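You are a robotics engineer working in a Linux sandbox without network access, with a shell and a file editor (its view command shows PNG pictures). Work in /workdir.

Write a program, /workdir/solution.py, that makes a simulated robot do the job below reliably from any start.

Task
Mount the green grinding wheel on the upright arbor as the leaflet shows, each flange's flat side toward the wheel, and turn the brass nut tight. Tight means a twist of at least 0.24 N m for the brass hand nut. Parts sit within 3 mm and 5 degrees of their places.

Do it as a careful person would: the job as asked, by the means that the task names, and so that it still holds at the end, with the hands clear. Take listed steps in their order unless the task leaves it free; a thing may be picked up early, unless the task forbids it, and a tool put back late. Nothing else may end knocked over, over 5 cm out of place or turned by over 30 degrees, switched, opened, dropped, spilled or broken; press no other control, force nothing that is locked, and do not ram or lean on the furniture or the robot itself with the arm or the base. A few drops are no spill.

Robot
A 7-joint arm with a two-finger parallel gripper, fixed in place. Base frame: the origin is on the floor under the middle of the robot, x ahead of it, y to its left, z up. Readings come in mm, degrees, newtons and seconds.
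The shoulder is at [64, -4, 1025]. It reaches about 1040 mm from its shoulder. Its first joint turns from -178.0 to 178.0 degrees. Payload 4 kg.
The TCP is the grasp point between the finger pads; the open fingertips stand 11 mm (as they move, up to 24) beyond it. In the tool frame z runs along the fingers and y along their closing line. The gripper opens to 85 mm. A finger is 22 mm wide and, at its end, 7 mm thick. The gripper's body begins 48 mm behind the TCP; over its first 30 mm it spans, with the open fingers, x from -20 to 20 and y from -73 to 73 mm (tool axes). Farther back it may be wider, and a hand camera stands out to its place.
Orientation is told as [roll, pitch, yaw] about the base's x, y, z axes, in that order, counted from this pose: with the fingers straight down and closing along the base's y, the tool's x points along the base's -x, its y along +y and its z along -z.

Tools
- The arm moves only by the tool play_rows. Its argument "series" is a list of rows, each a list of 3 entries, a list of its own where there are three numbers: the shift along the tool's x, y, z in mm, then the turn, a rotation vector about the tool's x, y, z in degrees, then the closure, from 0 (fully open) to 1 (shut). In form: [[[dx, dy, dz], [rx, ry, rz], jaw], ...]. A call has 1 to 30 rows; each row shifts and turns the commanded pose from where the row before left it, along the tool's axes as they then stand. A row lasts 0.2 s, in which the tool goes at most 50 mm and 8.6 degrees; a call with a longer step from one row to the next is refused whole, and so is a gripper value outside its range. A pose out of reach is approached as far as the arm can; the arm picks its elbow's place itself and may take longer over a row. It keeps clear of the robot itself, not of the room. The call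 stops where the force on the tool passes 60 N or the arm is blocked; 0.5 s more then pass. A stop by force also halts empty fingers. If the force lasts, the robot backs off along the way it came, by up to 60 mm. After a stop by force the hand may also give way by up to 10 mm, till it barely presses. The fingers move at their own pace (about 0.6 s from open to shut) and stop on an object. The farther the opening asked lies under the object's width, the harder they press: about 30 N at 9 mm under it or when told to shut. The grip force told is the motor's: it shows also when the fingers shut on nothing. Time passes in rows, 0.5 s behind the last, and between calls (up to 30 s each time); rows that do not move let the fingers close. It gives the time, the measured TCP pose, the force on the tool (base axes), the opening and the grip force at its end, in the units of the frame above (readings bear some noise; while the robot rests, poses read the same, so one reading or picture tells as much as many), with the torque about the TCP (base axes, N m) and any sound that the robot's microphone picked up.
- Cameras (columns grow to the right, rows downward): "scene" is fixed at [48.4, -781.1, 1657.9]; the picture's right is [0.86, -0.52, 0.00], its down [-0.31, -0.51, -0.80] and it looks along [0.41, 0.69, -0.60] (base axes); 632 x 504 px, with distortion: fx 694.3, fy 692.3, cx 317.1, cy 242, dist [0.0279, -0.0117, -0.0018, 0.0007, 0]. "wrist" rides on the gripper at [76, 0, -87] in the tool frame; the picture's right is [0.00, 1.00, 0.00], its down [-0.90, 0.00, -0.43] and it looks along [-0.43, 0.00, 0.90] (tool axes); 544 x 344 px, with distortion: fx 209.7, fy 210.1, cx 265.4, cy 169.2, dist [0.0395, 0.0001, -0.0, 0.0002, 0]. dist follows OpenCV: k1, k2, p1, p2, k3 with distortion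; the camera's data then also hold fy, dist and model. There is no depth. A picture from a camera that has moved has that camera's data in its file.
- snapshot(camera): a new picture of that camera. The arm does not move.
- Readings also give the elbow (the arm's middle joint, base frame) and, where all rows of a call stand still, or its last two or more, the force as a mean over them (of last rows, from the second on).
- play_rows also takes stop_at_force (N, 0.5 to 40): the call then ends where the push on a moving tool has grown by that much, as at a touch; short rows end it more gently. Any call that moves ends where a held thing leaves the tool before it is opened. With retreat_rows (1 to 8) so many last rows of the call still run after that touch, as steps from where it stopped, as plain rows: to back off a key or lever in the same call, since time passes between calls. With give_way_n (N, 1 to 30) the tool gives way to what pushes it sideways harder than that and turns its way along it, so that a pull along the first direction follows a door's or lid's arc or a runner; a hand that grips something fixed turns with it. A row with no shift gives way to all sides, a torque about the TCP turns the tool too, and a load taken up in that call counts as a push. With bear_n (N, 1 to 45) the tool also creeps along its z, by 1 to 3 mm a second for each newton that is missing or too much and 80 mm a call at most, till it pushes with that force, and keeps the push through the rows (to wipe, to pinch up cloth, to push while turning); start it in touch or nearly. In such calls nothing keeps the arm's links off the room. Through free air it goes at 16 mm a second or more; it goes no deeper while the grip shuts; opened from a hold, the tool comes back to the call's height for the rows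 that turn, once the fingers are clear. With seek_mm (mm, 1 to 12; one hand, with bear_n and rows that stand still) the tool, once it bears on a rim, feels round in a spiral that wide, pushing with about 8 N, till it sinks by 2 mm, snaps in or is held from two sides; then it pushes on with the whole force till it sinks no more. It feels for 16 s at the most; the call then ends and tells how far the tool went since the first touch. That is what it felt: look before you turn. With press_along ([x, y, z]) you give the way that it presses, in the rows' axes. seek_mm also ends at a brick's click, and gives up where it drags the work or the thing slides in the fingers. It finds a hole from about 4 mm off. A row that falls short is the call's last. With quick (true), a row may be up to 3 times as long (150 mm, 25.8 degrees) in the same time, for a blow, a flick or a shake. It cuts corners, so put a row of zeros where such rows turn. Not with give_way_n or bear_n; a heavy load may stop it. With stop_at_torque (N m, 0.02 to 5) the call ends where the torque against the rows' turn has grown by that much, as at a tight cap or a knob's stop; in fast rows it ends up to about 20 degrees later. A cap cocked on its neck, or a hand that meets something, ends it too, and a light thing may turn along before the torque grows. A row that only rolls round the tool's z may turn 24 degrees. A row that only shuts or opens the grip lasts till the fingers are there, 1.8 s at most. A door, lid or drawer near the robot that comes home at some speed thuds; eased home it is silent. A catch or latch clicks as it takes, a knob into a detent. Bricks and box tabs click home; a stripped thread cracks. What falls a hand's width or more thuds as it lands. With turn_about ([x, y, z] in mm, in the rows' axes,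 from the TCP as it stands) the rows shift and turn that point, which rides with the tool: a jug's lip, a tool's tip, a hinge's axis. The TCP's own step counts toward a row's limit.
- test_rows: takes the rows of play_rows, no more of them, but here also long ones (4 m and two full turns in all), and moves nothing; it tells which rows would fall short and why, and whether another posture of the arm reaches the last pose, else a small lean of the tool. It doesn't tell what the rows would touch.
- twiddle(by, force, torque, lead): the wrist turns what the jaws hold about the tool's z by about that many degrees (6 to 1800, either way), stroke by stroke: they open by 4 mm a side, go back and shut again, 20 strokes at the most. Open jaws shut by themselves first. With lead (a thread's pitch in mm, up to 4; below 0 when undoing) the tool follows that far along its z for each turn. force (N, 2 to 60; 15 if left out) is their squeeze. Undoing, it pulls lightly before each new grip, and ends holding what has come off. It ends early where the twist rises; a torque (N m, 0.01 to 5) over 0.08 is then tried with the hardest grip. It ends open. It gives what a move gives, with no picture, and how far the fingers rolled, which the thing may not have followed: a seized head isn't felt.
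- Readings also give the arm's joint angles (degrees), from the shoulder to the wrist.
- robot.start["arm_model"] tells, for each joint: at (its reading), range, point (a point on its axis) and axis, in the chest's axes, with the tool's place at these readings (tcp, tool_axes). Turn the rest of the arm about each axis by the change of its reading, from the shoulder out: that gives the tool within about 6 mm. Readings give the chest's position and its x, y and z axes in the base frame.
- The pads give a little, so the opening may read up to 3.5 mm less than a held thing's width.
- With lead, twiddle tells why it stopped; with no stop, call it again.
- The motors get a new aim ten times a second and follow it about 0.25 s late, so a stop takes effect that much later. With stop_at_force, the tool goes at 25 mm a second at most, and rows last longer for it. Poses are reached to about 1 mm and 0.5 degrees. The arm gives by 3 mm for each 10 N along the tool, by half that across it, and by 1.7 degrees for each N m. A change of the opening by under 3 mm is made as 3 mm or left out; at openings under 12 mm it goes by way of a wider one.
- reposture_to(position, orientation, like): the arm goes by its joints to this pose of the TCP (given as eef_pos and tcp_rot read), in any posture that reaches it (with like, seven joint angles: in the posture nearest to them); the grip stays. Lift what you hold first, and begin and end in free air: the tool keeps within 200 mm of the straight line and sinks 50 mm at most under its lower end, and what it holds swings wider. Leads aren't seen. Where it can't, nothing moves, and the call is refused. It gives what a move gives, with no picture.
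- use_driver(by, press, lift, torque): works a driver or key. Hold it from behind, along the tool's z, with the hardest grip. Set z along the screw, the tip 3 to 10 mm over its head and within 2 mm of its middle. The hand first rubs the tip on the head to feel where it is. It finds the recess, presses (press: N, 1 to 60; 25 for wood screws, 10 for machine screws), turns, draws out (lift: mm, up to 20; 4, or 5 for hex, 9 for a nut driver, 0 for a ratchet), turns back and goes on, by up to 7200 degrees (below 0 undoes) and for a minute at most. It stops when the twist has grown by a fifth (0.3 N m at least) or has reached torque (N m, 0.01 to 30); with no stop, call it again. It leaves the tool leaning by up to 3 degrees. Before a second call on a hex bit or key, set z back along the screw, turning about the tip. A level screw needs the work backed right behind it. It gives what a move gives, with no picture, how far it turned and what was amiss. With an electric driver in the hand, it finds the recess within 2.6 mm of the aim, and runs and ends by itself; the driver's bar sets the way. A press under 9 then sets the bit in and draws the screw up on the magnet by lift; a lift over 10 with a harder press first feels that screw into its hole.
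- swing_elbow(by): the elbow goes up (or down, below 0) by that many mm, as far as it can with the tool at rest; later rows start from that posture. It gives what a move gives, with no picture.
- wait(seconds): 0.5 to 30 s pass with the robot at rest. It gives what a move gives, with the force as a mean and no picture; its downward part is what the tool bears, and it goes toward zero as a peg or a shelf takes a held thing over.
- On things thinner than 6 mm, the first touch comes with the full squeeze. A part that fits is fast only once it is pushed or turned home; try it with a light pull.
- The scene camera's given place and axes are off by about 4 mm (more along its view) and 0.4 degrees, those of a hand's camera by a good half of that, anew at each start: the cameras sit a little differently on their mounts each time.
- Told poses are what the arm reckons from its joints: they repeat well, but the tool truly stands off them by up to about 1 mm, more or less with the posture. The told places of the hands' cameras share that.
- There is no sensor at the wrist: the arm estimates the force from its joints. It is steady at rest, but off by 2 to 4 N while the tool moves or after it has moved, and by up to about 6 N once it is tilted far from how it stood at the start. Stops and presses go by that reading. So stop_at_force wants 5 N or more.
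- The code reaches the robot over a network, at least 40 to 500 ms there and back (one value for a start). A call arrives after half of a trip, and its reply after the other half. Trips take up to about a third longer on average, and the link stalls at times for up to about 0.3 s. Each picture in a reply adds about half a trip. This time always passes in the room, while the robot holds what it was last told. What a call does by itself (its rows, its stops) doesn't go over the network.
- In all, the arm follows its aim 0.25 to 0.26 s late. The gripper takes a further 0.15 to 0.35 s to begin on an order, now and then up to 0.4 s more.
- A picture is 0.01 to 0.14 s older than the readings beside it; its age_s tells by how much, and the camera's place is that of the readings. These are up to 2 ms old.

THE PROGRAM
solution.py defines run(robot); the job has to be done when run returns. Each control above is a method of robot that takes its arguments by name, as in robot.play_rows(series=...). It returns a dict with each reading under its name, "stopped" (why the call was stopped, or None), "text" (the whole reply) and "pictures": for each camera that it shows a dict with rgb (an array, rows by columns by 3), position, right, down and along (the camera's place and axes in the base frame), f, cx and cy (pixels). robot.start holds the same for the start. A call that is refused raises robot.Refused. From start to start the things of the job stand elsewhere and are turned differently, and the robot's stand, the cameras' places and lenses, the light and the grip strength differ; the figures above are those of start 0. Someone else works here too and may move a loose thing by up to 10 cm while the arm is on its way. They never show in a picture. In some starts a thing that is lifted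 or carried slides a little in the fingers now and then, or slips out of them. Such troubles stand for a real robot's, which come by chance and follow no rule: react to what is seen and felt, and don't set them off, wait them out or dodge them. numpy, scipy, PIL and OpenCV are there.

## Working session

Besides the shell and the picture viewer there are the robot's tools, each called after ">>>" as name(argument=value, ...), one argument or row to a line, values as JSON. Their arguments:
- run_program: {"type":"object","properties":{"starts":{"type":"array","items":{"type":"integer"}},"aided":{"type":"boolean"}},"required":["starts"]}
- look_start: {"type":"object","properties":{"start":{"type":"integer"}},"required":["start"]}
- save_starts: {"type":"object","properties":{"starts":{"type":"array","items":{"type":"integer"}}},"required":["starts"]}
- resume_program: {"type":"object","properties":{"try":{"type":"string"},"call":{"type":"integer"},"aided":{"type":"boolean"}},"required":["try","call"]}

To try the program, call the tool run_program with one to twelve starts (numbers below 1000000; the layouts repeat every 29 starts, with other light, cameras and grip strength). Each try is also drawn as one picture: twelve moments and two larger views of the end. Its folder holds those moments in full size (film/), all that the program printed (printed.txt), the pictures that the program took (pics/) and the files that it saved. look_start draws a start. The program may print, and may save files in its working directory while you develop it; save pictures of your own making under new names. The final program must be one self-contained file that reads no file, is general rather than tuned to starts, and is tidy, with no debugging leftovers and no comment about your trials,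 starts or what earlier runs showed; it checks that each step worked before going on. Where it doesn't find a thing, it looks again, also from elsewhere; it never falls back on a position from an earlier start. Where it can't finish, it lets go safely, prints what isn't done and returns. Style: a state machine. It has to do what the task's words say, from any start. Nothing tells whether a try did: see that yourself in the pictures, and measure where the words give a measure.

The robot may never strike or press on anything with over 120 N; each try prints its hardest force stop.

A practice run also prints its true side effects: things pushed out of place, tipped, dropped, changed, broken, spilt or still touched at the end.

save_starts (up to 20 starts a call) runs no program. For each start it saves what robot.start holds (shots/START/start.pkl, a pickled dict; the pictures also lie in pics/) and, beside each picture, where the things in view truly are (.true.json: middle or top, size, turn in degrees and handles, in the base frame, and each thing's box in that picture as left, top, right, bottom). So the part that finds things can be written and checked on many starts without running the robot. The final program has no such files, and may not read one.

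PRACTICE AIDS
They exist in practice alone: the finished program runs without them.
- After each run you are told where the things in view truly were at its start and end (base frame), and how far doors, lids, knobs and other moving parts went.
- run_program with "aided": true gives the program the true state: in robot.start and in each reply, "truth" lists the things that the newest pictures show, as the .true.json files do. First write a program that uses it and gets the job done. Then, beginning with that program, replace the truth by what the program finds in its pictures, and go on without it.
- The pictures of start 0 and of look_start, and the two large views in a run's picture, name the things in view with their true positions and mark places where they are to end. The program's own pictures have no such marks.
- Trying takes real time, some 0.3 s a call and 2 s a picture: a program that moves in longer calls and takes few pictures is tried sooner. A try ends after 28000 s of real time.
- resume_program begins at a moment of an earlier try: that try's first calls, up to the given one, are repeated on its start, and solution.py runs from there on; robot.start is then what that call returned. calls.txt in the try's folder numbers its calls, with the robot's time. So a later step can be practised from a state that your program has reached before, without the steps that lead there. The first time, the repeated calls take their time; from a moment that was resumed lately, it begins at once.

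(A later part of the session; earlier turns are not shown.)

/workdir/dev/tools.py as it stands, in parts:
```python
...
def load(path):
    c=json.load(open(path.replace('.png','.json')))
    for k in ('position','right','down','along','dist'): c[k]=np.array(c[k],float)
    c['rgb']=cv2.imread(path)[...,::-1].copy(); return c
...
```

View /workdir/pics/m.png

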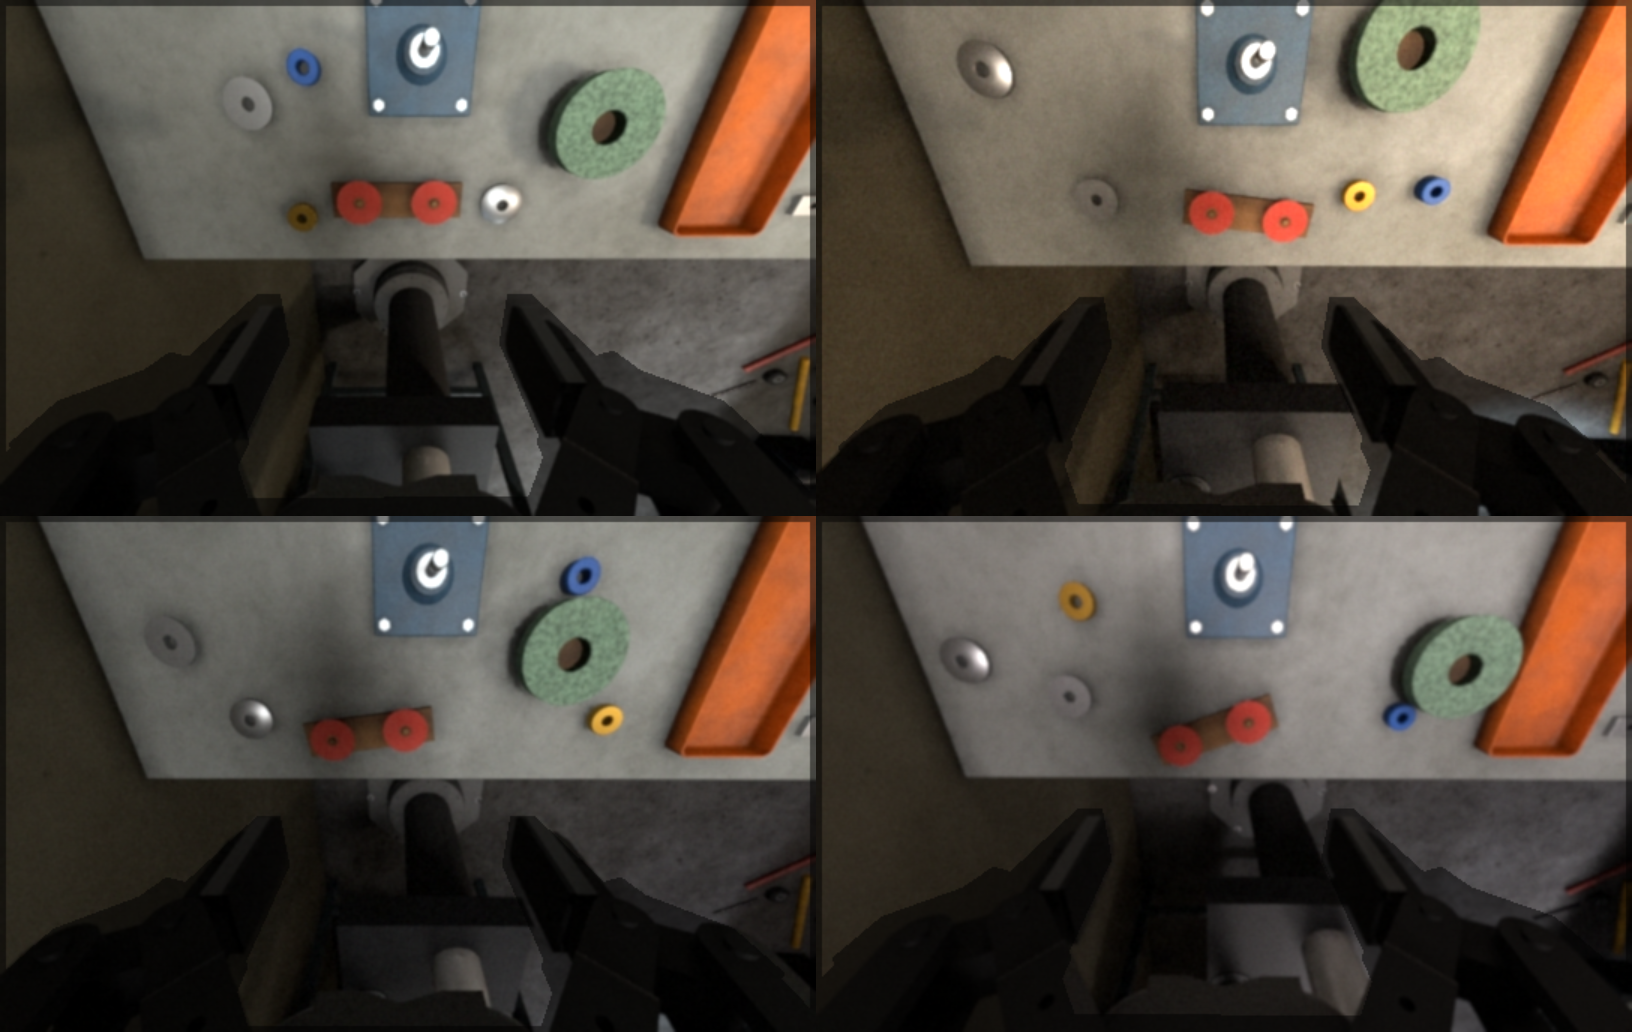

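```bash
cd /workdir; ls; ls src dev runs; cat src/00_head.py src/05_parts.py src/10_geometry.py
```

```text
dev
pics
runs
shots
solution.py
src
start0
dev:
arb.pkl
base.py
cal.pkl
colstat.py
e1.py
e2.py
e3.py
e4.py
e5.py
lib.py
t_cal.py
t_mask.py
tools.py

runs:
003_start1
004_start0
005_start0
006_start0
007_start0
008_start0
008_start27
008_start3
008_start5
008_start6
008_start8

src:
00_head.py
05_parts.py
10_geometry.py
20_view.py
30_find.py
import itertools
import math
from dataclasses import dataclass

import cv2
import numpy as np
from scipy import ndimage
from scipy.spatial.transform import Rotation

# ---------------------------------------------------------------- the kit, in mm


@dataclass(frozen=True)
class Kind:
    name: str
    radius: float
    height: float
    bore: float            # radius of the hole
    rim: tuple             # where the cylindrical side begins and ends, over the underside
    tint: tuple            # see tint_of, against the grey of the bench
    seats: tuple = (0.0,)  # heights over the bench at which it may lie


LOWER_FLANGE = Kind("lower flange", 25.0, 13.0, 6.5, (4.0, 13.0), (0.01, 0.01))
UPPER_FLANGE = Kind("upper flange", 25.0, 13.0, 6.5, (0.0, 9.0), (0.01, 0.01))
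BLOTTER = Kind("blotter", 27.0, 0.8, 6.7, (0.0, 0.8), (0.9, -0.12), (18.0,))
BUSH = Kind("bush", 15.5, 19.0, 6.5, (0.0, 19.0), (-0.38, 0.5))
WHEEL = Kind("wheel", 50.0, 20.0, 16.0, (0.0, 20.0), (-0.17, -0.13), (30.0,))
NUT = Kind("nut", 17.3, 17.0, 6.4, (0.0, 17.0), (0.25, -0.75))
KINDS = (LOWER_FLANGE, UPPER_FLANGE, BLOTTER, BUSH, WHEEL, NUT)

BASE_TINT = (-0.24, 0.21)
BASE_HALF, BASE_TOP = 55.0, 10.0
SHOULDER, ARBOR_TIP, SHAFT_RADIUS = 50.0, 116.5, 5.85

# ---------------------------------------------------------------- geometry

UP = np.array([0.0, 0.0, 1.0])
FINGERS_DOWN = np.diag([-1.0, 1.0, -1.0])


def turn(rotvec):
    """Rotation matrix of a rotation vector in degrees."""
    return cv2.Rodrigues(np.radians(np.asarray(rotvec, float)))[0]


def turn_between(a, b):
    """Rotation vector in degrees, in the axes a, that takes the axes a to b."""
    return Rotation.from_matrix(a.T @ b).as_rotvec(degrees=True)


def axes_of(rpy):
    return Rotation.from_euler("xyz", rpy, degrees=True).as_matrix() @ FINGERS_DOWN


def rpy_of(axes):
    return Rotation.from_matrix(axes @ FINGERS_DOWN).as_euler("xyz", degrees=True)


def upright(yaw, lean=0.0):
    """Tool axes with the fingers down, leaning about their closing line."""
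    return axes_of([0, 0, yaw]) @ turn([0, lean, 0])


def sideways(heading, dip, side):
    """Tool axes for a pinch from the side: the fingers point along the heading,
    dip below the level and close vertically; side is +1 with the tool's y up."""
    return axes_of([0, 0, heading - 90 * side]) @ turn([-side * (90 - dip), 0, 0])


def level(heading):
    return np.array([math.cos(math.radians(heading)), math.sin(math.radians(heading)), 0.0])


def at(xy, z):
    return np.array([xy[0], xy[1], z], float)


def apart(a, b):
    """Distance in plan."""
    return math.hypot(a[0] - b[0], a[1] - b[1])


def wrap(angle):
    return (angle + 180.0) % 360.0 - 180.0


def knuckle_angle(width):
    return math.acos((width / 2 - 5.7) / 57.5) - math.atan2(44, 37)


def tip_reach(width):
    """How far the fingertips stand beyond the TCP at this opening."""
    a = knuckle_angle(width)
    return 37 * math.sin(a) + 44 * math.cos(a) - 33


def hand_blocks(width):
    """The hand as convex blocks, each given by its corners in the tool's axes."""
    a, tip, pad = knuckle_angle(width), tip_reach(width), width / 2
    knuckle = (30.6 + 31.5 * math.cos(a) + 3.8 * math.sin(a),
               31.5 * math.sin(a) - 3.8 * math.cos(a) - 83.5)
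    outlines = [
        (11, [(pad, tip), (pad + 7.5, tip), (pad + 15, tip - 38), (pad, tip - 38)]),
        (14, [(pad, tip - 38), (pad + 15, tip - 36), (pad + 31, tip - 47), (pad + 31, tip - 56),
              (pad, tip - 52)]),
        (14, [(pad + 31, tip - 47), (knuckle[0] + 6, knuckle[1] + 2),
              (knuckle[0] + 4, knuckle[1] - 6), (30, -92), (pad + 18, tip - 52)]),
        (20, [(pad + 2, tip - 42), (pad + 11, tip - 39), (pad + 14, tip - 47), (20, -82), (8, -76)]),
    ]
    blocks = [np.array([(x, s * y, z) for y, z in outline for x in (-half, half)])
              for half, outline in outlines for s in (-1, 1)]
    boxes = [((-30, 30), (-42, 42), (-90, -64)),       # palm
             ((-40, 40), (-42, 42), (-150, -90)),      # gripper body
             ((60, 100), (-24, 24), (-120, -80)),      # hand camera
             ((-65, -40), (-25, 25), (-150, -95)),     # box behind the gripper
             ((40, 85), (-46, 46), (-185, -145))]      # vision module
    return blocks + [np.array(list(itertools.product(*box)), float) for box in boxes]
```

```bash
cd /workdir; cat src/20_view.py src/30_find.py
```

```text
# ---------------------------------------------------------------- pictures


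def tint_of(rgb):
    """Log ratios red/green and blue/green, which shadows hardly change."""
    log = np.log(rgb + 4.0)
    return np.stack([log[..., 0] - log[..., 1], log[..., 2] - log[..., 1]], -1)


class View:
    """A picture with its camera; it maps points of the base frame to pixels."""

    def __init__(self, picture, mount=None, hand=None):
        self.rgb = cv2.GaussianBlur(picture["rgb"].astype(np.float32), (0, 0), 0.6)
        self.told_place = np.array(picture["position"], float)
        self.told_axes = np.array([picture[k] for k in ("right", "down", "along")], float).T
        self.focal = np.array([picture["f"], picture.get("fy", picture["f"])])
        self.middle = np.array([picture["cx"], picture["cy"]])
        self.dist = picture.get("dist", np.zeros(5))
        self.remount(np.zeros(6) if mount is None else mount)
        self.clear = np.zeros(self.rgb.shape[:2], np.uint8)
        self.clear[3:-3, 3:-3] = 1
        if hand is not None:
            self.blank_hand(*hand)

    def remount(self, mount):
        """Apply the camera's mounting error: a shift and a turn in its own axes."""
        self.place = self.told_place + self.told_axes @ mount[:3]
        self.axes = self.told_axes @ turn(mount[3:])

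    def blank_hand(self, place, axes, width):
        palm = np.array(list(itertools.product((-30, 30), (-30, 30), (-64,))), float)
        for block in hand_blocks(width)[:8] + [palm]:
            corners = np.round(self.pixels(block @ axes.T + place)).astype(np.int32)
            cv2.fillConvexPoly(self.clear, cv2.convexHull(corners), 0)
        self.clear = cv2.erode(self.clear, np.ones((3, 3), np.uint8))

    def pixels(self, points):
        local = (points - self.place) @ self.axes
        depth = np.maximum(local[..., 2], 1e-3)
        x, y = local[..., 0] / depth, local[..., 1] / depth
        k1, k2, p1, p2, k3 = self.dist
        r2 = np.minimum(x * x + y * y, 3.0)
        bulge = 1 + r2 * (k1 + r2 * (k2 + r2 * k3))
        u = x * bulge + 2 * p1 * x * y + p2 * (r2 + 2 * x * x)
        v = y * bulge + p1 * (r2 + 2 * y * y) + 2 * p2 * x * y
        return np.clip(np.stack([u, v], -1) * self.focal + self.middle, -9000, 9000)

    def colours(self, pixels):
        grid = pixels.reshape(len(pixels), -1, 2).astype(np.float32)
        rgb = cv2.remap(self.rgb, grid[..., 0], grid[..., 1], cv2.INTER_CUBIC)
        return np.maximum(rgb, 0).reshape(pixels.shape[:-1] + (3,))

    def plan(self, middle, half, step=1.0):
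        """The level plane round middle as seen from above: points, colours and what is in sight."""
        x, y = np.mgrid[-half[0]:half[0]:step, -half[1]:half[1]:step]
        points = middle + np.stack([x, y, 0 * x], -1)
        pixels = self.pixels(points)
        return points, self.colours(pixels), self.shows(pixels)

    def shows(self, pixels):
        rows, columns = self.clear.shape
        index = np.clip(np.round(pixels).astype(int), 0, [columns - 1, rows - 1])
        return self.clear[index[..., 1], index[..., 0]] > 0

    def behind(self, points, posts):
        """Which points lie behind any of these upright cylinders (middle, radius, foot, top)."""
        hidden = np.zeros(len(points), bool)
        ray = self.place - points
        flat = np.maximum((ray[:, :2] ** 2).sum(1), 1e-9)
        rise = np.where(np.abs(ray[:, 2]) < 1e-6, 1e-6, ray[:, 2])
        for middle, radius, foot, top in posts:
            ends = np.sort([(foot - points[:, 2]) / rise, (top - points[:, 2]) / rise], 0)
            first, last = np.maximum(ends[0], 0), np.minimum(ends[1], 1)
            to_middle = np.asarray(middle)[:2] - points[:, :2]
            nearest = np.clip((to_middle * ray[:, :2]).sum(1) / flat, first, last)
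            miss = np.linalg.norm(to_middle - nearest[:, None] * ray[:, :2], axis=1)
            hidden |= (first < last) & (miss < radius)
        return hidden

    def edges(self, points, tangents, reach):
        """The colour edge next to each point of an outline: its pixel, normal and strength."""
        here = self.pixels(points)
        along = self.pixels(points + 0.1 * tangents) - here
        along /= np.linalg.norm(along, axis=1, keepdims=True) + 1e-9
        normal = along[:, ::-1] * [1, -1]
        steps = np.arange(-reach - 1, reach + 1.01, 0.25)
        line = here[:, None] + steps[None, :, None] * normal[:, None]
        profile = sum(self.colours(line + k * along[:, None]) for k in (-0.8, 0, 0.8)) / 3
        slope = np.linalg.norm(profile[:, 6:] - profile[:, :-6], axis=2)
        peak = (slope[:, 1:-1] >= slope[:, :-2]) & (slope[:, 1:-1] > slope[:, 2:])
        merit = slope[:, 1:-1] * peak / (1 + (steps[4:-4] / reach) ** 2)
        best, row = merit.argmax(1), np.arange(len(points))
        a, b, c = (slope[row, best + k] for k in range(3))
        offset = steps[4:-4][best] + 0.125 * np.clip((c - a) / np.maximum(2 * b - a - c, 1e-6), -1, 1)
        found = here + offset[:, None] * normal
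        contrast = b / (np.linalg.norm(profile.mean(1), axis=1) + 40)
        return found, normal, contrast * (merit.max(1) > 0) * self.shows(found)


def frame_about(axis):
    """Two unit vectors square to a roughly upright axis."""
    u = np.array([axis[2], 0.0, -axis[0]]) / math.hypot(axis[0], axis[2])
    v = np.array([axis[1] * u[2], axis[2] * u[0] - axis[0] * u[2], -axis[1] * u[0]])
    return u, v


def ring(middle, radius, axis=UP, count=72):
    """Points and tangents of a circle."""
    u, v = frame_about(axis)
    angle = np.arange(count)[:, None] * (2 * np.pi / count)
    cos, sin = np.cos(angle), np.sin(angle)
    return middle + radius * (cos * u + sin * v), cos * v - sin * u


def flanks(view, middle, radius, low, high, axis=UP, count=12):
    """Points and tangents of the two lines that bound a cylinder's side in a view."""
    u, v = frame_about(axis)
    a, b = (view.place - middle) @ u, (view.place - middle) @ v
    opening = math.acos(min(radius / max(math.hypot(a, b), 1e-6), 0.99))
    rise = (low + (high - low) * np.arange(count)[:, None] / (count - 1)) * axis
    lines = [middle + radius * (math.cos(angle) * u + math.sin(angle) * v) + rise
             for angle in (math.atan2(b, a) - opening, math.atan2(b, a) + opening)]
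    return np.vstack(lines), np.tile(axis, (2 * count, 1))


def fit_outline(views, outline, guess, spread, reaches=(4, 2, 1.5), posts=()):
    """Adjust a model's parameters until its outline lies on the edges in the views.

    outline(parameters, view) gives curves as (points, tangents, cylinders that may hide them);
    posts may hide any of them; spread is how far each parameter may lie from the guess.
    Returns the parameters and the share of the outline in sight that an edge bears out.
    """
    guess, spread = np.array(guess, float), np.array(spread, float)
    value, share = guess, 0.0
    for reach in reaches:
        matches, in_sight = [], 0
        for view in views:
            curves = outline(value, view)
            points, tangents = (np.vstack([curve[k] for curve in curves]) for k in (0, 1))
            seen = ~np.concatenate([view.behind(curve[0], curve[2]) for curve in curves])
            seen &= ~view.behind(points, posts) & view.shows(view.pixels(points))
            found, normal, contrast = view.edges(points, tangents, reach)
            use = seen & (contrast > 0.03)
            in_sight += seen.sum()
            matches.append((view, use, found[use], normal[use]))
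        if sum(len(match[2]) for match in matches) < 16:
            return value, 0.0

        def misses(trial):
            gaps = []
            for view, use, found, normal in matches:
                points = np.vstack([curve[0] for curve in outline(trial, view)])
                gaps.append(((view.pixels(points[use]) - found) * normal).sum(1))
            return np.concatenate(gaps)

        for _ in range(3):
            miss = misses(value)
            slopes = np.stack([misses(value + step) - miss for step in np.diag(spread * 1e-3)], 1) * 1e3
            weight = 1 / ((reach / 5) ** 2 + miss ** 2)
            normal_matrix = slopes.T @ (slopes * weight[:, None]) + np.eye(len(value))
            pull = slopes.T @ (weight * miss) + (value - guess) / spread
            value = value - spread * np.linalg.solve(normal_matrix, pull)
        share = np.exp(-(misses(value) / 0.8) ** 2).sum() / in_sight
    return value, share
# ---------------------------------------------------------------- finding things


@dataclass
class Part:
    kind: Kind
    foot: np.ndarray       # middle of the underside
    axis: np.ndarray = None
    quality: float = 0.0

    def post(self, margin=0.0):
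        return (self.foot, self.kind.radius + margin, self.foot[2], self.foot[2] + self.kind.height)


def has_tint(tint, wanted):
    """Whether tints, taken against the bench's grey, match the wanted one."""
    wanted = np.array(wanted)
    size = np.linalg.norm(wanted)
    if size < 0.05:
        return np.linalg.norm(tint - wanted, axis=-1) < 0.11
    along = tint @ wanted / size
    across = np.abs(tint @ (wanted[::-1] * [1, -1])) / size
    return (along > 0.45 * size) & (along < 1.9 * size) & (across < 0.3 * along + 0.03)


def bench_grey(rgb, shown):
    """The tint of the bare bench in a plan, which is the camera's colour cast."""
    tint = tint_of(rgb)
    pale = shown & (rgb.min(-1) > 0.6 * np.percentile(rgb.min(-1)[shown], 80))
    return np.median(tint[pale], 0)


def spot_arbor(view, middle, half):
    """Where the arbor's square blue base shows best in a view, or None."""
    points, rgb, shown = view.plan(at(middle, middle[2] + BASE_TOP), half, 2.0)
    if shown.sum() < 2000:
        return None
    blue = (has_tint(tint_of(rgb) - bench_grey(rgb, shown), BASE_TINT) & shown).astype(np.float32)
    score = 2 * cv2.blur(blue, (55, 55)) - cv2.blur(blue, (71, 71))
    best = np.unravel_index(score.argmax(), score.shape)
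    return at(points[best], middle[2]) if score[best] > 0.5 else None


def arbor_outline(view, foot, yaw, bare=True):
    """The base's outline and bolts and, while nothing is mounted, the spindle."""
    column = [(foot, 20, foot[2], foot[2] + 40), (foot, 15, foot[2], foot[2] + SHOULDER + 2)]
    shaft = [(foot, SHAFT_RADIUS + 2, foot[2], foot[2] + ARBOR_TIP + 2)]
    span = np.linspace(-BASE_HALF + 4, BASE_HALF - 4, 30)[:, None]
    curves = []
    for k in range(4):
        out, along = level(yaw + 90 * k), level(yaw + 90 * k + 90)
        faces_camera = (view.place - foot) @ out > BASE_HALF
        edge = foot + BASE_HALF * out + span * along + UP * (0 if faces_camera else BASE_TOP)
        curves.append((edge, np.tile(along, (len(span), 1)), column + shaft))
    if bare:
        curves += [(*flanks(view, foot, SHAFT_RADIUS, 60, 92), []),
                   (*ring(foot + UP * SHOULDER, 13, count=40), shaft),
                   (*ring(foot + UP * 38, 18, count=40), [(foot, 14.5, foot[2] + 40, foot[2] + 51)] + shaft),
                   (*ring(foot + UP * ARBOR_TIP, 5, count=20), [])]
    return curves


def part_outline(view, kind, foot, axis=UP):
    low, high = kind.rim
    count = int(2.4 * kind.radius) + 20
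    curves = [(*ring(foot + axis * kind.height, kind.bore, axis, 36), []),
              (*ring(foot + axis * high, kind.radius, axis, count), [])]
    if high - low > 2:
        body = (foot + axis * low, kind.radius - 0.3, foot[2] + low + 1.5, foot[2] + high)
        curves.append((*ring(foot + axis * low, kind.radius, axis, count), [body]))
    return curves


def roundness(rgb, shown, radii, step):
    """For each radius, how well edges run round every point of a plan at that distance."""
    log = cv2.GaussianBlur(np.log(rgb + 12.0), (0, 0), 1.0)
    gx, gy = (np.gradient(log, step, axis=k) for k in (0, 1))
    power = (gx * gx + gy * gy).sum(-1) + 3 * 0.012 ** 2
    cos2 = (gx * gx - gy * gy).sum(-1) / power * shown
    sin2 = 2 * (gx * gy).sum(-1) / power * shown
    scores = []
    for radius in radii:
        n = int((radius + 4) / step)
        x, y = np.mgrid[-n:n + 1, -n:n + 1] * step
        band = np.exp(-0.5 * ((np.hypot(x, y) - radius) / 1.2) ** 2)
        band /= band.sum()
        angle = 2 * np.arctan2(y, x)
        scores.append(cv2.filter2D(cos2, -1, band * np.cos(angle))
                      + cv2.filter2D(sin2, -1, band * np.sin(angle)))
    return scores


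def spot_parts(view, kind, grey, middle, half, most=3):
    """Likely places of the underside's middle for a part lying level at middle's height."""
    top = (kind.height + kind.rim[1]) / 2
    points, rgb, shown = view.plan(middle + UP * top, np.add(half, kind.radius + 4))
    outer, inner = roundness(rgb, shown, (kind.radius, kind.bore), 1.0)
    n = int(kind.radius)
    distance = np.hypot(*np.mgrid[-n:n + 1, -n:n + 1])
    face = ((distance > kind.bore + 2) & (distance < kind.radius - 2)).astype(float)
    coloured = (has_tint(tint_of(rgb) - grey, kind.tint) & shown & (rgb.max(-1) > 18)).astype(float)
    cover = cv2.filter2D(coloured, -1, face / face.sum())
    inner = ndimage.maximum_filter(inner, 3)
    score = np.sqrt(np.maximum(outer, 0) * np.maximum(inner, 0)) * np.clip(cover * 2 - 0.5, 0, 1)
    peaks = np.argwhere((score == ndimage.maximum_filter(score, 25)) & (score > 0.22))
    peaks = sorted(map(tuple, peaks), key=lambda peak: -score[peak])[:most]
    return [points[peak] - UP * top for peak in peaks]


def fit_part(views, kind, foot, posts=(), rise=0.5):
    """Refine the place of a part that lies level; its height may be off by about rise."""
    foot, quality = fit_outline(views, lambda foot, view: part_outline(view, kind, foot),
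                                foot, (5, 5, rise), (3, 2, 1.5), posts)
    return Part(kind, foot, UP, quality)
```

```bash
cd /workdir; cat dev/base.py dev/lib.py dev/t_cal.py dev/e4.py dev/tools.py
```

```text
import math, pickle
import numpy as np, cv2
from scipy.spatial.transform import Rotation as Rot
R0 = np.diag([-1.0, 1.0, -1.0])
def rot_of(rpy): return Rot.from_euler('xyz', rpy, degrees=True).as_matrix() @ R0
def rpy_of(R): return Rot.from_matrix(R @ R0.T).as_euler('xyz', degrees=True)
def down(yaw=0.0, pitch=0.0, roll=0.0): return rot_of([roll, pitch, yaw])
def proj(c, P):
    P = np.asarray(P, float) - c['position']
    z = P @ c['along']; x = P @ c['right'] / z; y = P @ c['down'] / z
    k1, k2, p1, p2, k3 = c['dist']; r2 = x*x + y*y
    s = 1 + r2*(k1 + r2*(k2 + r2*k3))
    return np.stack([c['f']*(x*s + 2*p1*x*y + p2*(r2+2*x*x)) + c['cx'], c['fy']*(y*s + p1*(r2+2*y*y) + 2*p2*x*y) + c['cy']], -1)
def ray(c, uv):
    K = np.array([[c['f'],0,c['cx']],[0,c['fy'],c['cy']],[0,0,1]])
    n = cv2.undistortPoints(np.asarray(uv, float).reshape(-1,1,2), K, np.asarray(c['dist'], float)).reshape(-1,2)
    d = n[:, :1]*c['right'] + n[:, 1:]*c['down'] + c['along']
    return d/np.linalg.norm(d, axis=1, keepdims=True)
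def onz(c, uv, z):
    d = ray(c, uv); return c['position'] + d*((z - c['position'][2])/d[:, 2:])
class Arm:
    def __init__(s, robot):
        s.r = robot; s.last = robot.start; s.jaw = 0.0; s.log = []; s.cp, s.cR = s.p, s.R
    @property
    def p(s): return np.array(s.last['eef_pos'], float)
    @property
    def R(s): return rot_of(s.last['tcp_rot'])
    def show(s, tag):
        l = s.last
        print(tag, {k: l.get(k) for k in ('time_s','eef_pos','tcp_rot','force','ft_torque','grip_width','grip_force','joint angles','stopped')}, list(l.get('pictures', {})))
    def play(s, rows, **kw):
        s.last = s.r.play_rows(series=rows, **kw); s.log.append(s.last); return s.last
    def rows(s, p, R, step=40, astep=8, jaw=None):
        jaw = s.jaw if jaw is None else jaw
        p0, Ra = s.cp, s.cR
        rv = Rot.from_matrix(Ra.T @ R).as_rotvec(degrees=True)
        n = max(1, int(math.ceil(max(np.linalg.norm(p - p0)/step, np.linalg.norm(rv)/astep))))
        out = []
        for i in range(n):
            Ri = Ra @ Rot.from_rotvec(rv*i/n, degrees=True).as_matrix()
            out.append([(Ri.T @ (p - p0)/n).tolist(), (rv/n).tolist(), jaw])
        return out
    def go(s, p, R=None, step=40, astep=8, jaw=None, **kw):
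        if jaw is not None: s.jaw = jaw
        R = s.cR if R is None else R
        rows = s.rows(np.array(p, float), R, step, astep)
        s.cp, s.cR = np.array(p, float), R
        for i in range(0, len(rows), 30):
            s.play(rows[i:i+30], **kw)
            if s.last['stopped']:
                s.cp = s.p; break
        return s.last
    def grip(s, jaw, n=1):
        s.jaw = jaw
        return s.play([[[0,0,0],[0,0,0],jaw]]*n)
    def snap(s, cam='wrist'):
        r = s.r.snapshot(camera=cam); s.log.append(r); return r['pictures'][cam]
    def dump(s, name='log.pkl'):
        pickle.dump([dict(x) for x in s.log], open(name, 'wb'))
def sideways(az, tilt, up=-1):
    a, t = math.radians(az), math.radians(tilt)
    z = np.array([math.cos(a)*math.cos(t), math.sin(a)*math.cos(t), -math.sin(t)])
    y = up*np.array([math.cos(a)*math.sin(t), math.sin(a)*math.sin(t), math.cos(t)])
    return np.stack([np.cross(y, z), y, z], 1)

def tipz(w):
    a = math.acos((37 - (85.4 - w)/2)/57.49) - math.atan2(44, 37)
    return 11 + 37*math.sin(a) + 44*math.cos(a) - 44
def wheel_pose(c, az, th, phi, w, gap, up=-1, depth=17):
    u = np.array([math.cos(math.radians(az)), math.sin(math.radians(az)), 0]); Z = np.array([0,0,1.])
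    F = np.array([c[0], c[1], 770.]) + 29*u
    B = F + 79*(-u*math.cos(math.radians(phi)) + Z*math.sin(math.radians(phi)))
    R = sideways(az, th, up)
    return B + R[:,2]*(depth - tipz(w)) + up*R[:,1]*(w/2 - gap), R
from tools import load, tile, glob, pickle, json, os, sys
import time
for _f in sorted(glob.glob('/workdir/src/[0-9]*.py')): exec(compile(open(_f).read(),_f,'exec'))
np.set_printoptions(precision=2,suppress=True,linewidth=220)
def shots(run):
    L=pickle.load(open(f'/workdir/runs/{run}/log.pkl','rb'))
    return [l for l in L if 'tag' in l]
def mkview(l,mount=None):
    r=l['pose']; return View(l['pictures']['wrist'],mount,(np.array(r['eef_pos']),axes_of(r['tcp_rot']),r['grip_width']))
def overlay(view,curves,k=4,half=75,reach=1.5,centre=None,posts=()):
    P,T=(np.vstack([c[i] for c in curves]) for i in (0,1)); ok=~np.concatenate([view.behind(c[0],c[2]) for c in curves])&~view.behind(P,posts)
    uv=view.pixels(P); c=np.median(uv,0) if centre is None else centre; o=np.round(c-half).astype(int)
    im=cv2.warpAffine(np.clip(view.rgb[...,::-1],0,255)**.7*5.4,np.array([[k,0,-o[0]*k],[0,k,-o[1]*k]],float),(2*half*k,2*half*k),flags=cv2.INTER_CUBIC).clip(0,255).astype(np.uint8)
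    f,n,s=view.edges(P,T,reach); ok=ok&view.shows(uv)
    for q,ff,ss in zip(uv[ok],f[ok],s[ok]):
        good=ss>.035 and np.linalg.norm(ff-q)<.7
        cv2.circle(im,tuple(np.round((q-o)*k).astype(int).tolist()),1,(0,255,0) if good else (0,0,255),-1)
    return im
from lib import *
def calib(V,A):
    def ol(p,v):
        v.remount(p[:6]); return arbor_outline(v,p[6:9],p[9])
    p,sh=fit_outline(V,ol,[0]*6+[*A,0],[3,3,3,.4,.4,.4,10,10,10,3],(8,5,3,2,1.5,1.5))
    for v in V: v.remount(p[:6])
    return p,sh
C={}
for s in (0,3,5,6,8,27):
    SS=shots(f'008_start{s}')
    A=spot_arbor(mkview(SS[0]),np.array([650,100,740.]),(300,450))
    V=[mkview(l) for l in SS if l['tag'].startswith('cal')]
    t=time.time()
    p,sh=calib(V,A); C[s]=p
    print(s,A,p,round(sh,2),round(time.time()-t,1))
    for sub in ([0,4,5,8,9],[2,3,7,10],[0,5,9,10]): print('   ',sub,calib([V[i] for i in sub],A)[0]-p)
    d=[]
    for v in V:
        v.remount(p[:6])
        q,_=fit_outline([v],lambda q,v:arbor_outline(v,q,p[9]),p[6:9],[3,3,3],(2,1.5)); d.append(q-p[6:9])
    print(np.array(d).T)
pickle.dump(C,open('cal.pkl','wb'))
def run(robot):
    a = Arm(robot)
    c=[669,-155]
    a.go([600,-155,900], down(90)); a.show('yaw')
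    p,R=wheel_pose(c,0,22,0,36,3.8)
    a.go(p+[-30,0,60], R, jaw=1-36/85); a.go(p+[-30,0,0], R, step=20); a.show('pre'); a.snap()
    a.go(p, R, step=10, stop_at_force=8); a.show('in'); a.snap(); a.snap('scene')
    p,R=wheel_pose(c,0,14,8.2,36,0)
    a.go(p,R,step=3,astep=2); a.show('raised'); a.snap()
    a.grip(1); a.show('shut'); a.snap(); a.snap('scene')
    a.go(p+[0,0,50],R,step=10); a.show('lift'); a.snap()
    a.go(p+[0,0,80],sideways(0,0),step=10,astep=4); a.show('level'); a.snap(); a.snap('scene')
    a.last=robot.wait(seconds=10); a.show('waited'); a.snap()
    for t in a.log[-1]['truth']:
        if 'wheel' in t['name'] or 'prop' in t['name']: print(t)
    a.dump()
import sys, json, glob, pickle, os
sys.path.insert(0,'/workdir/dev')
from base import *
def load(path):
    c=json.load(open(path.replace('.png','.json')))
    for k in ('position','right','down','along','dist'): c[k]=np.array(c[k],float)
    c['rgb']=cv2.imread(path)[...,::-1].copy(); return c
def crop(c, x0,y0,x1,y1,k=6, curves=(), gain=1.0):
    im=cv2.resize(np.clip(c['rgb'][y0:y1,x0:x1,::-1]*float(gain),0,255).astype(np.uint8),None,fx=k,fy=k,interpolation=cv2.INTER_CUBIC)
    for P in curves:
        uv=(proj(c,P)-[x0-.5,y0-.5])*k-.5
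        for q in uv: cv2.circle(im,(int(round(q[0])),int(round(q[1]))),1,(0,255,255),-1)
    return im
def circ(c,r,n=36):
    t=np.linspace(0,2*np.pi,n,endpoint=False); return np.array(c,float)+r*np.stack([np.cos(t),np.sin(t),0*t],1)
def side(c, o, n, w, z0, z1, k=6, gain=1.0):
    """rectify on the vertical plane through o with horizontal axis n; 10 mm ticks"""
    s,z=np.meshgrid(np.arange(-w,w,1/k),np.arange(z1,z0,-1/k))
    P=np.stack([o[0]+s*n[0],o[1]+s*n[1],z],-1)
    uv=proj(c,P).astype(np.float32)
    im=cv2.remap(np.clip(c['rgb'][...,::-1]*float(gain),0,255).astype(np.uint8),uv[...,0],uv[...,1],cv2.INTER_CUBIC)
    for zz in range(int(z0),int(z1),10):
        y=int((z1-zz)*k); cv2.line(im,(0,y),(20,y),(0,255,255)); cv2.putText(im,str(zz),(22,y+4),0,.4,(0,255,255))
    for ss in range(-int(w)//10*10,int(w),10):
        x=int((ss+w)*k); cv2.line(im,(x,0),(x,15),(0,255,255))
    return im
def top(c,o,w,k=6,gain=1.0):
    x,y=np.meshgrid(np.arange(-w,w,1/k),np.arange(-w,w,1/k),indexing='ij')
    uv=proj(c,np.stack([o[0]+x,o[1]+y,0*x+o[2]],-1)).astype(np.float32)
    im=cv2.remap(np.clip(c['rgb'][...,::-1]*float(gain),0,255).astype(np.uint8),uv[...,0],uv[...,1],cv2.INTER_CUBIC)
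    for ss in range(-int(w)//10*10,int(w),10):
        x=int((ss+w)*k); cv2.line(im,(x,0),(x,15),(0,255,255)); cv2.line(im,(0,x),(15,x),(0,255,255))
    return im
def tile(ims,n,path):
    h=max(i.shape[0] for i in ims); w=max(i.shape[1] for i in ims)
    ims=[cv2.copyMakeBorder(i if i.ndim==3 else cv2.cvtColor(i,cv2.COLOR_GRAY2BGR),0,h-i.shape[0],0,w-i.shape[1],0) for i in ims]
    while len(ims)%n: ims.append(np.zeros_like(ims[0]))
    cv2.imwrite(path,np.vstack([np.hstack(ims[i:i+n]) for i in range(0,len(ims),n)]))
```

View /workdir/start0/pics/000_scene.png

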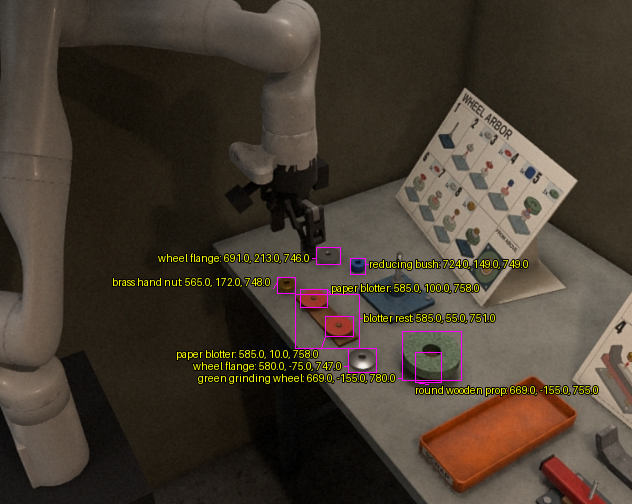

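```bash
cd /workdir; cat dev/e5.py; ls runs/008_start0/pics | head -50; python3 -c "
import pickle
d=pickle.load(open('shots/0/start.pkl','rb'))
for k,v in d.items():
    if k not in ('pictures','truth','text','arm_model'): print(k,v)
print(d['arm_model'])
print(d['pictures']['scene'].keys())
"; cat shots/0/pics/000_scene.true.json | head -c 3000
```

```text
def chroma(rgb):
    l=np.log(rgb.astype(np.float32)+4); return np.stack([l[...,0]-l[...,1],l[...,2]-l[...,1],l[...,1]],-1)
def coarse(c,x0,x1,y0,y1):
    x,y=np.meshgrid(np.arange(x0,x1,2.),np.arange(y0,y1,2.),indexing='ij')
    uv=proj(c,np.stack([x,y,0*x+750],-1)).astype(np.float32)
    im=cv2.remap(c['rgb'],uv[...,0],uv[...,1],cv2.INTER_LINEAR)
    ch=chroma(im); m=im.min(-1)>45
    wb=np.median(ch[m],0)
    blue=((ch[...,1]-wb[1])-(ch[...,0]-wb[0])>0.25).astype(np.float32)*(im.max(-1)>15)
    sc=cv2.blur(blue,(55,55))*2-cv2.blur(blue,(71,71))
    k=np.unravel_index(sc.argmax(),sc.shape); return np.array([x[k],y[k],0])
def run(robot):
    a = Arm(robot)
    A=coarse(robot.start['pictures']['scene'],350,950,-350,550)
    def snap(tag,cam='wrist'):
        a.snap(cam); a.log[-1]=dict(a.log[-1],tag=tag,pose=dict(a.last))
    p=A+[-100,30,1040]; az=math.degrees(math.atan2(p[1],p[0]-60))
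    a.go(a.p*[1,1,0]+[0,0,1130])
    a.last=robot.reposture_to(position=[460*math.cos(math.radians(az)),460*math.sin(math.radians(az)),1130],orientation=[0,0,180],like=[az,10,0,80,0,90,-az]); a.cp,a.cR=a.p,a.R; a.show('rep')
    a.go(p,down(180)); a.show('over'); snap('over')
    A=coarse(a.log[-1]['pictures']['wrist'],A[0]-100,A[0]+100,A[1]-100,A[1]+100); print(A)
    def view(yaw,tilt,z,back=0):
        R=down(yaw)@Rot.from_euler('y',tilt,degrees=True).as_matrix()
        p=A+[0,0,790]-R[:,2]*(z-790)-R[:,0]*back
        d=(yaw-view.yaw); 
        if abs(d)>150: a.go(a.cp,down(view.yaw+d/2))
        view.yaw=yaw
        a.go(p,R); snap(f'cal {yaw} {tilt} {z}'); a.show('cal')
    view.yaw=180
    view(180,0,900); view(180,-20,940); view(120,0,890); view(60,0,890); view(90,20,900); view(90,-20,900); view(240,0,890); view(300,0,890);view(270,20,900); view(270,-20,900); view(270,0,980)
    T={}
    for t in robot.start['truth']+[t for l in a.log for t in l.get('truth',[])]:
        if any(k in t['name'] for k in('wheel','paper','bush','nut')) and t['centre'][1]>A[1]-330: T[(t['name'],tuple(t['centre']))]=t
    a.go(a.cp*[1,1,0]+[0,0,900],down(240))
    for k,t in sorted(T.items(),key=lambda k:k[0][1][1]):
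        a.go([t['centre'][0],t['centre'][1],900],down(240)); snap('high '+t['name'])
        if np.hypot(*(A[:2]-t['centre'][:2]))>105:
            a.go([t['centre'][0],t['centre'][1],825],down(240)); snap('low '+t['name'])
            a.go([t['centre'][0],t['centre'][1],900],down(240))
    a.dump()
000_scene.json
000_scene.png
000_wrist.json
000_wrist.png
005_wrist.json
005_wrist.png
007_wrist.json
007_wrist.png
010_wrist.json
010_wrist.png
012_wrist.json
012_wrist.png
015_wrist.json
015_wrist.png
017_wrist.json
017_wrist.png
019_wrist.json
019_wrist.png
022_wrist.json
022_wrist.png
024_wrist.json
024_wrist.png
026_wrist.json
026_wrist.png
029_wrist.json
029_wrist.png
031_wrist.json
031_wrist.png
034_wrist.json
034_wrist.png
037_wrist.json
037_wrist.png
040_wrist.json
040_wrist.png
042_wrist.json
042_wrist.png
046_wrist.json
046_wrist.png
048_wrist.json
048_wrist.png
051_wrist.json
051_wrist.png
053_wrist.json
053_wrist.png
057_wrist.json
057_wrist.png
059_wrist.json
059_wrist.png
063_wrist.json
063_wrist.png
stopped None
time_s 0.0
eef_pos [457.1, -50.9, 1046.9]
tcp_rot [0.0, -0.1, 0.0]
force [0.0, 0.0, 0.0]
ft_torque [0.0, 0.0, 0.0]
grip_width 85.2
grip_force 0.1
joint angles [47.3, 34.3, 91.5, 93.0, -34.3, 88.4, -134.3]
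elbow [233.0, 170.0, 1369.0]
chest position [-0.1, -0.1, 1024.8]
chest axes [[1.0, -0.0004, 0.0], [0.0004, 1.0, 0.0], [0.0, 0.0, 1.0]]
{'at': [47.29, 34.33, 91.55, 92.97, -34.35, 88.36, -134.34], 'range': [[-175.0, 175.0], [-126.0, 126.0], [-175.0, 175.0], [2.0, 145.0], [-175.0, 175.0], [-117.0, 117.0], [-175.0, 175.0]], 'point': [[60.0, 0.0, -128.4], [63.9, -3.6, 0.0], [149.1, 79.2, 173.7], [233.3, 170.2, 343.9], [382.6, 24.9, 334.5], [456.7, -50.7, 331.6], [457.0, -50.7, 164.1]], 'axis': [[0.0, 0.0, 1.0], [-0.7348, 0.6783, 0.0], [-0.3825, -0.4144, -0.8258], [0.5797, 0.5883, -0.5638], [-0.6987, 0.7149, 0.0276], [0.7152, 0.6989, 0.0003], [-0.0009, 0.0005, 1.0]], 'slides': [False, False, False, False, False, False, False], 'tcp': [457.1, -50.8, 22.1], 'tool_axes': [[-1.0, -0.0001, -0.0009], [-0.0001, 1.0, -0.0005], [0.0009, -0.0005, -1.0]]}
dict_keys(['position', 'right', 'down', 'along', 'f', 'cx', 'cy', 'fy', 'dist', 'model', 'age_s', 'rgb'])
{"time_s": 0.0, "things": [{"name": "wheel flange", "centre": [691.0, 213.0, 746.0], "size": [50.0, 50.0, 13.0], "yaw": -96.0, "tilt": 180, "foot_top_z": [740.0, 753.0], "box": [316, 247, 340, 264]}, {"name": "paper blotter", "centre": [585.0, 100.0, 758.0], "size": [54.0, 54.0, 1.0], "yaw": -90.0, "tilt": 0, "foot_top_z": [758.0, 759.0], "box": [300, 289, 327, 307]}, {"name": "reducing bush", "centre": [724.0, 149.0, 749.0], "size": [31.0, 31.0, 19.0], "yaw": 167.0, "tilt": 0, "foot_top_z": [740.0, 759.0], "box": [350, 258, 365, 274]}, {"name": "green grinding wheel", "centre": [669.0, -155.0, 780.0], "size": [100.0, 100.0, 20.0], "yaw": -85.0, "tilt": 0, "foot_top_z": [770.0, 790.0], "box": [402, 331, 461, 380]}, {"name": "paper blotter", "centre": [585.0, 10.0, 758.0], "size": [54.0, 54.0, 1.0], "yaw": -90.0, "tilt": 0, "foot_top_z":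 [758.0, 759.0], "box": [325, 316, 353, 336]}, {"name": "wheel flange", "centre": [580.0, -75.0, 747.0], "size": [50.0, 50.0, 13.0], "yaw": -1.0, "tilt": 0, "foot_top_z": [740.0, 753.0], "box": [348, 348, 376, 372]}, {"name": "brass hand nut", "centre": [565.0, 172.0, 748.0], "size": [35.0, 35.0, 17.0], "yaw": -93.0, "tilt": 0, "foot_top_z": [740.0, 757.0], "box": [277, 277, 295, 293]}, {"name": "blotter rest", "centre": [585.0, 55.0, 751.0], "size": [160.0, 44.0, 22.0], "yaw": -90.0, "tilt": 0, "foot_top_z": [740.0, 762.0], "box": [295, 294, 359, 348]}, {"name": "round wooden prop", "centre": [669.0, -155.0, 755.0], "size": [58.0, 58.0, 30.0], "yaw": -85.0, "tilt": 0, "foot_top_z": [740.0, 770.0], "box": [415, 352, 441, 382]}]}
```

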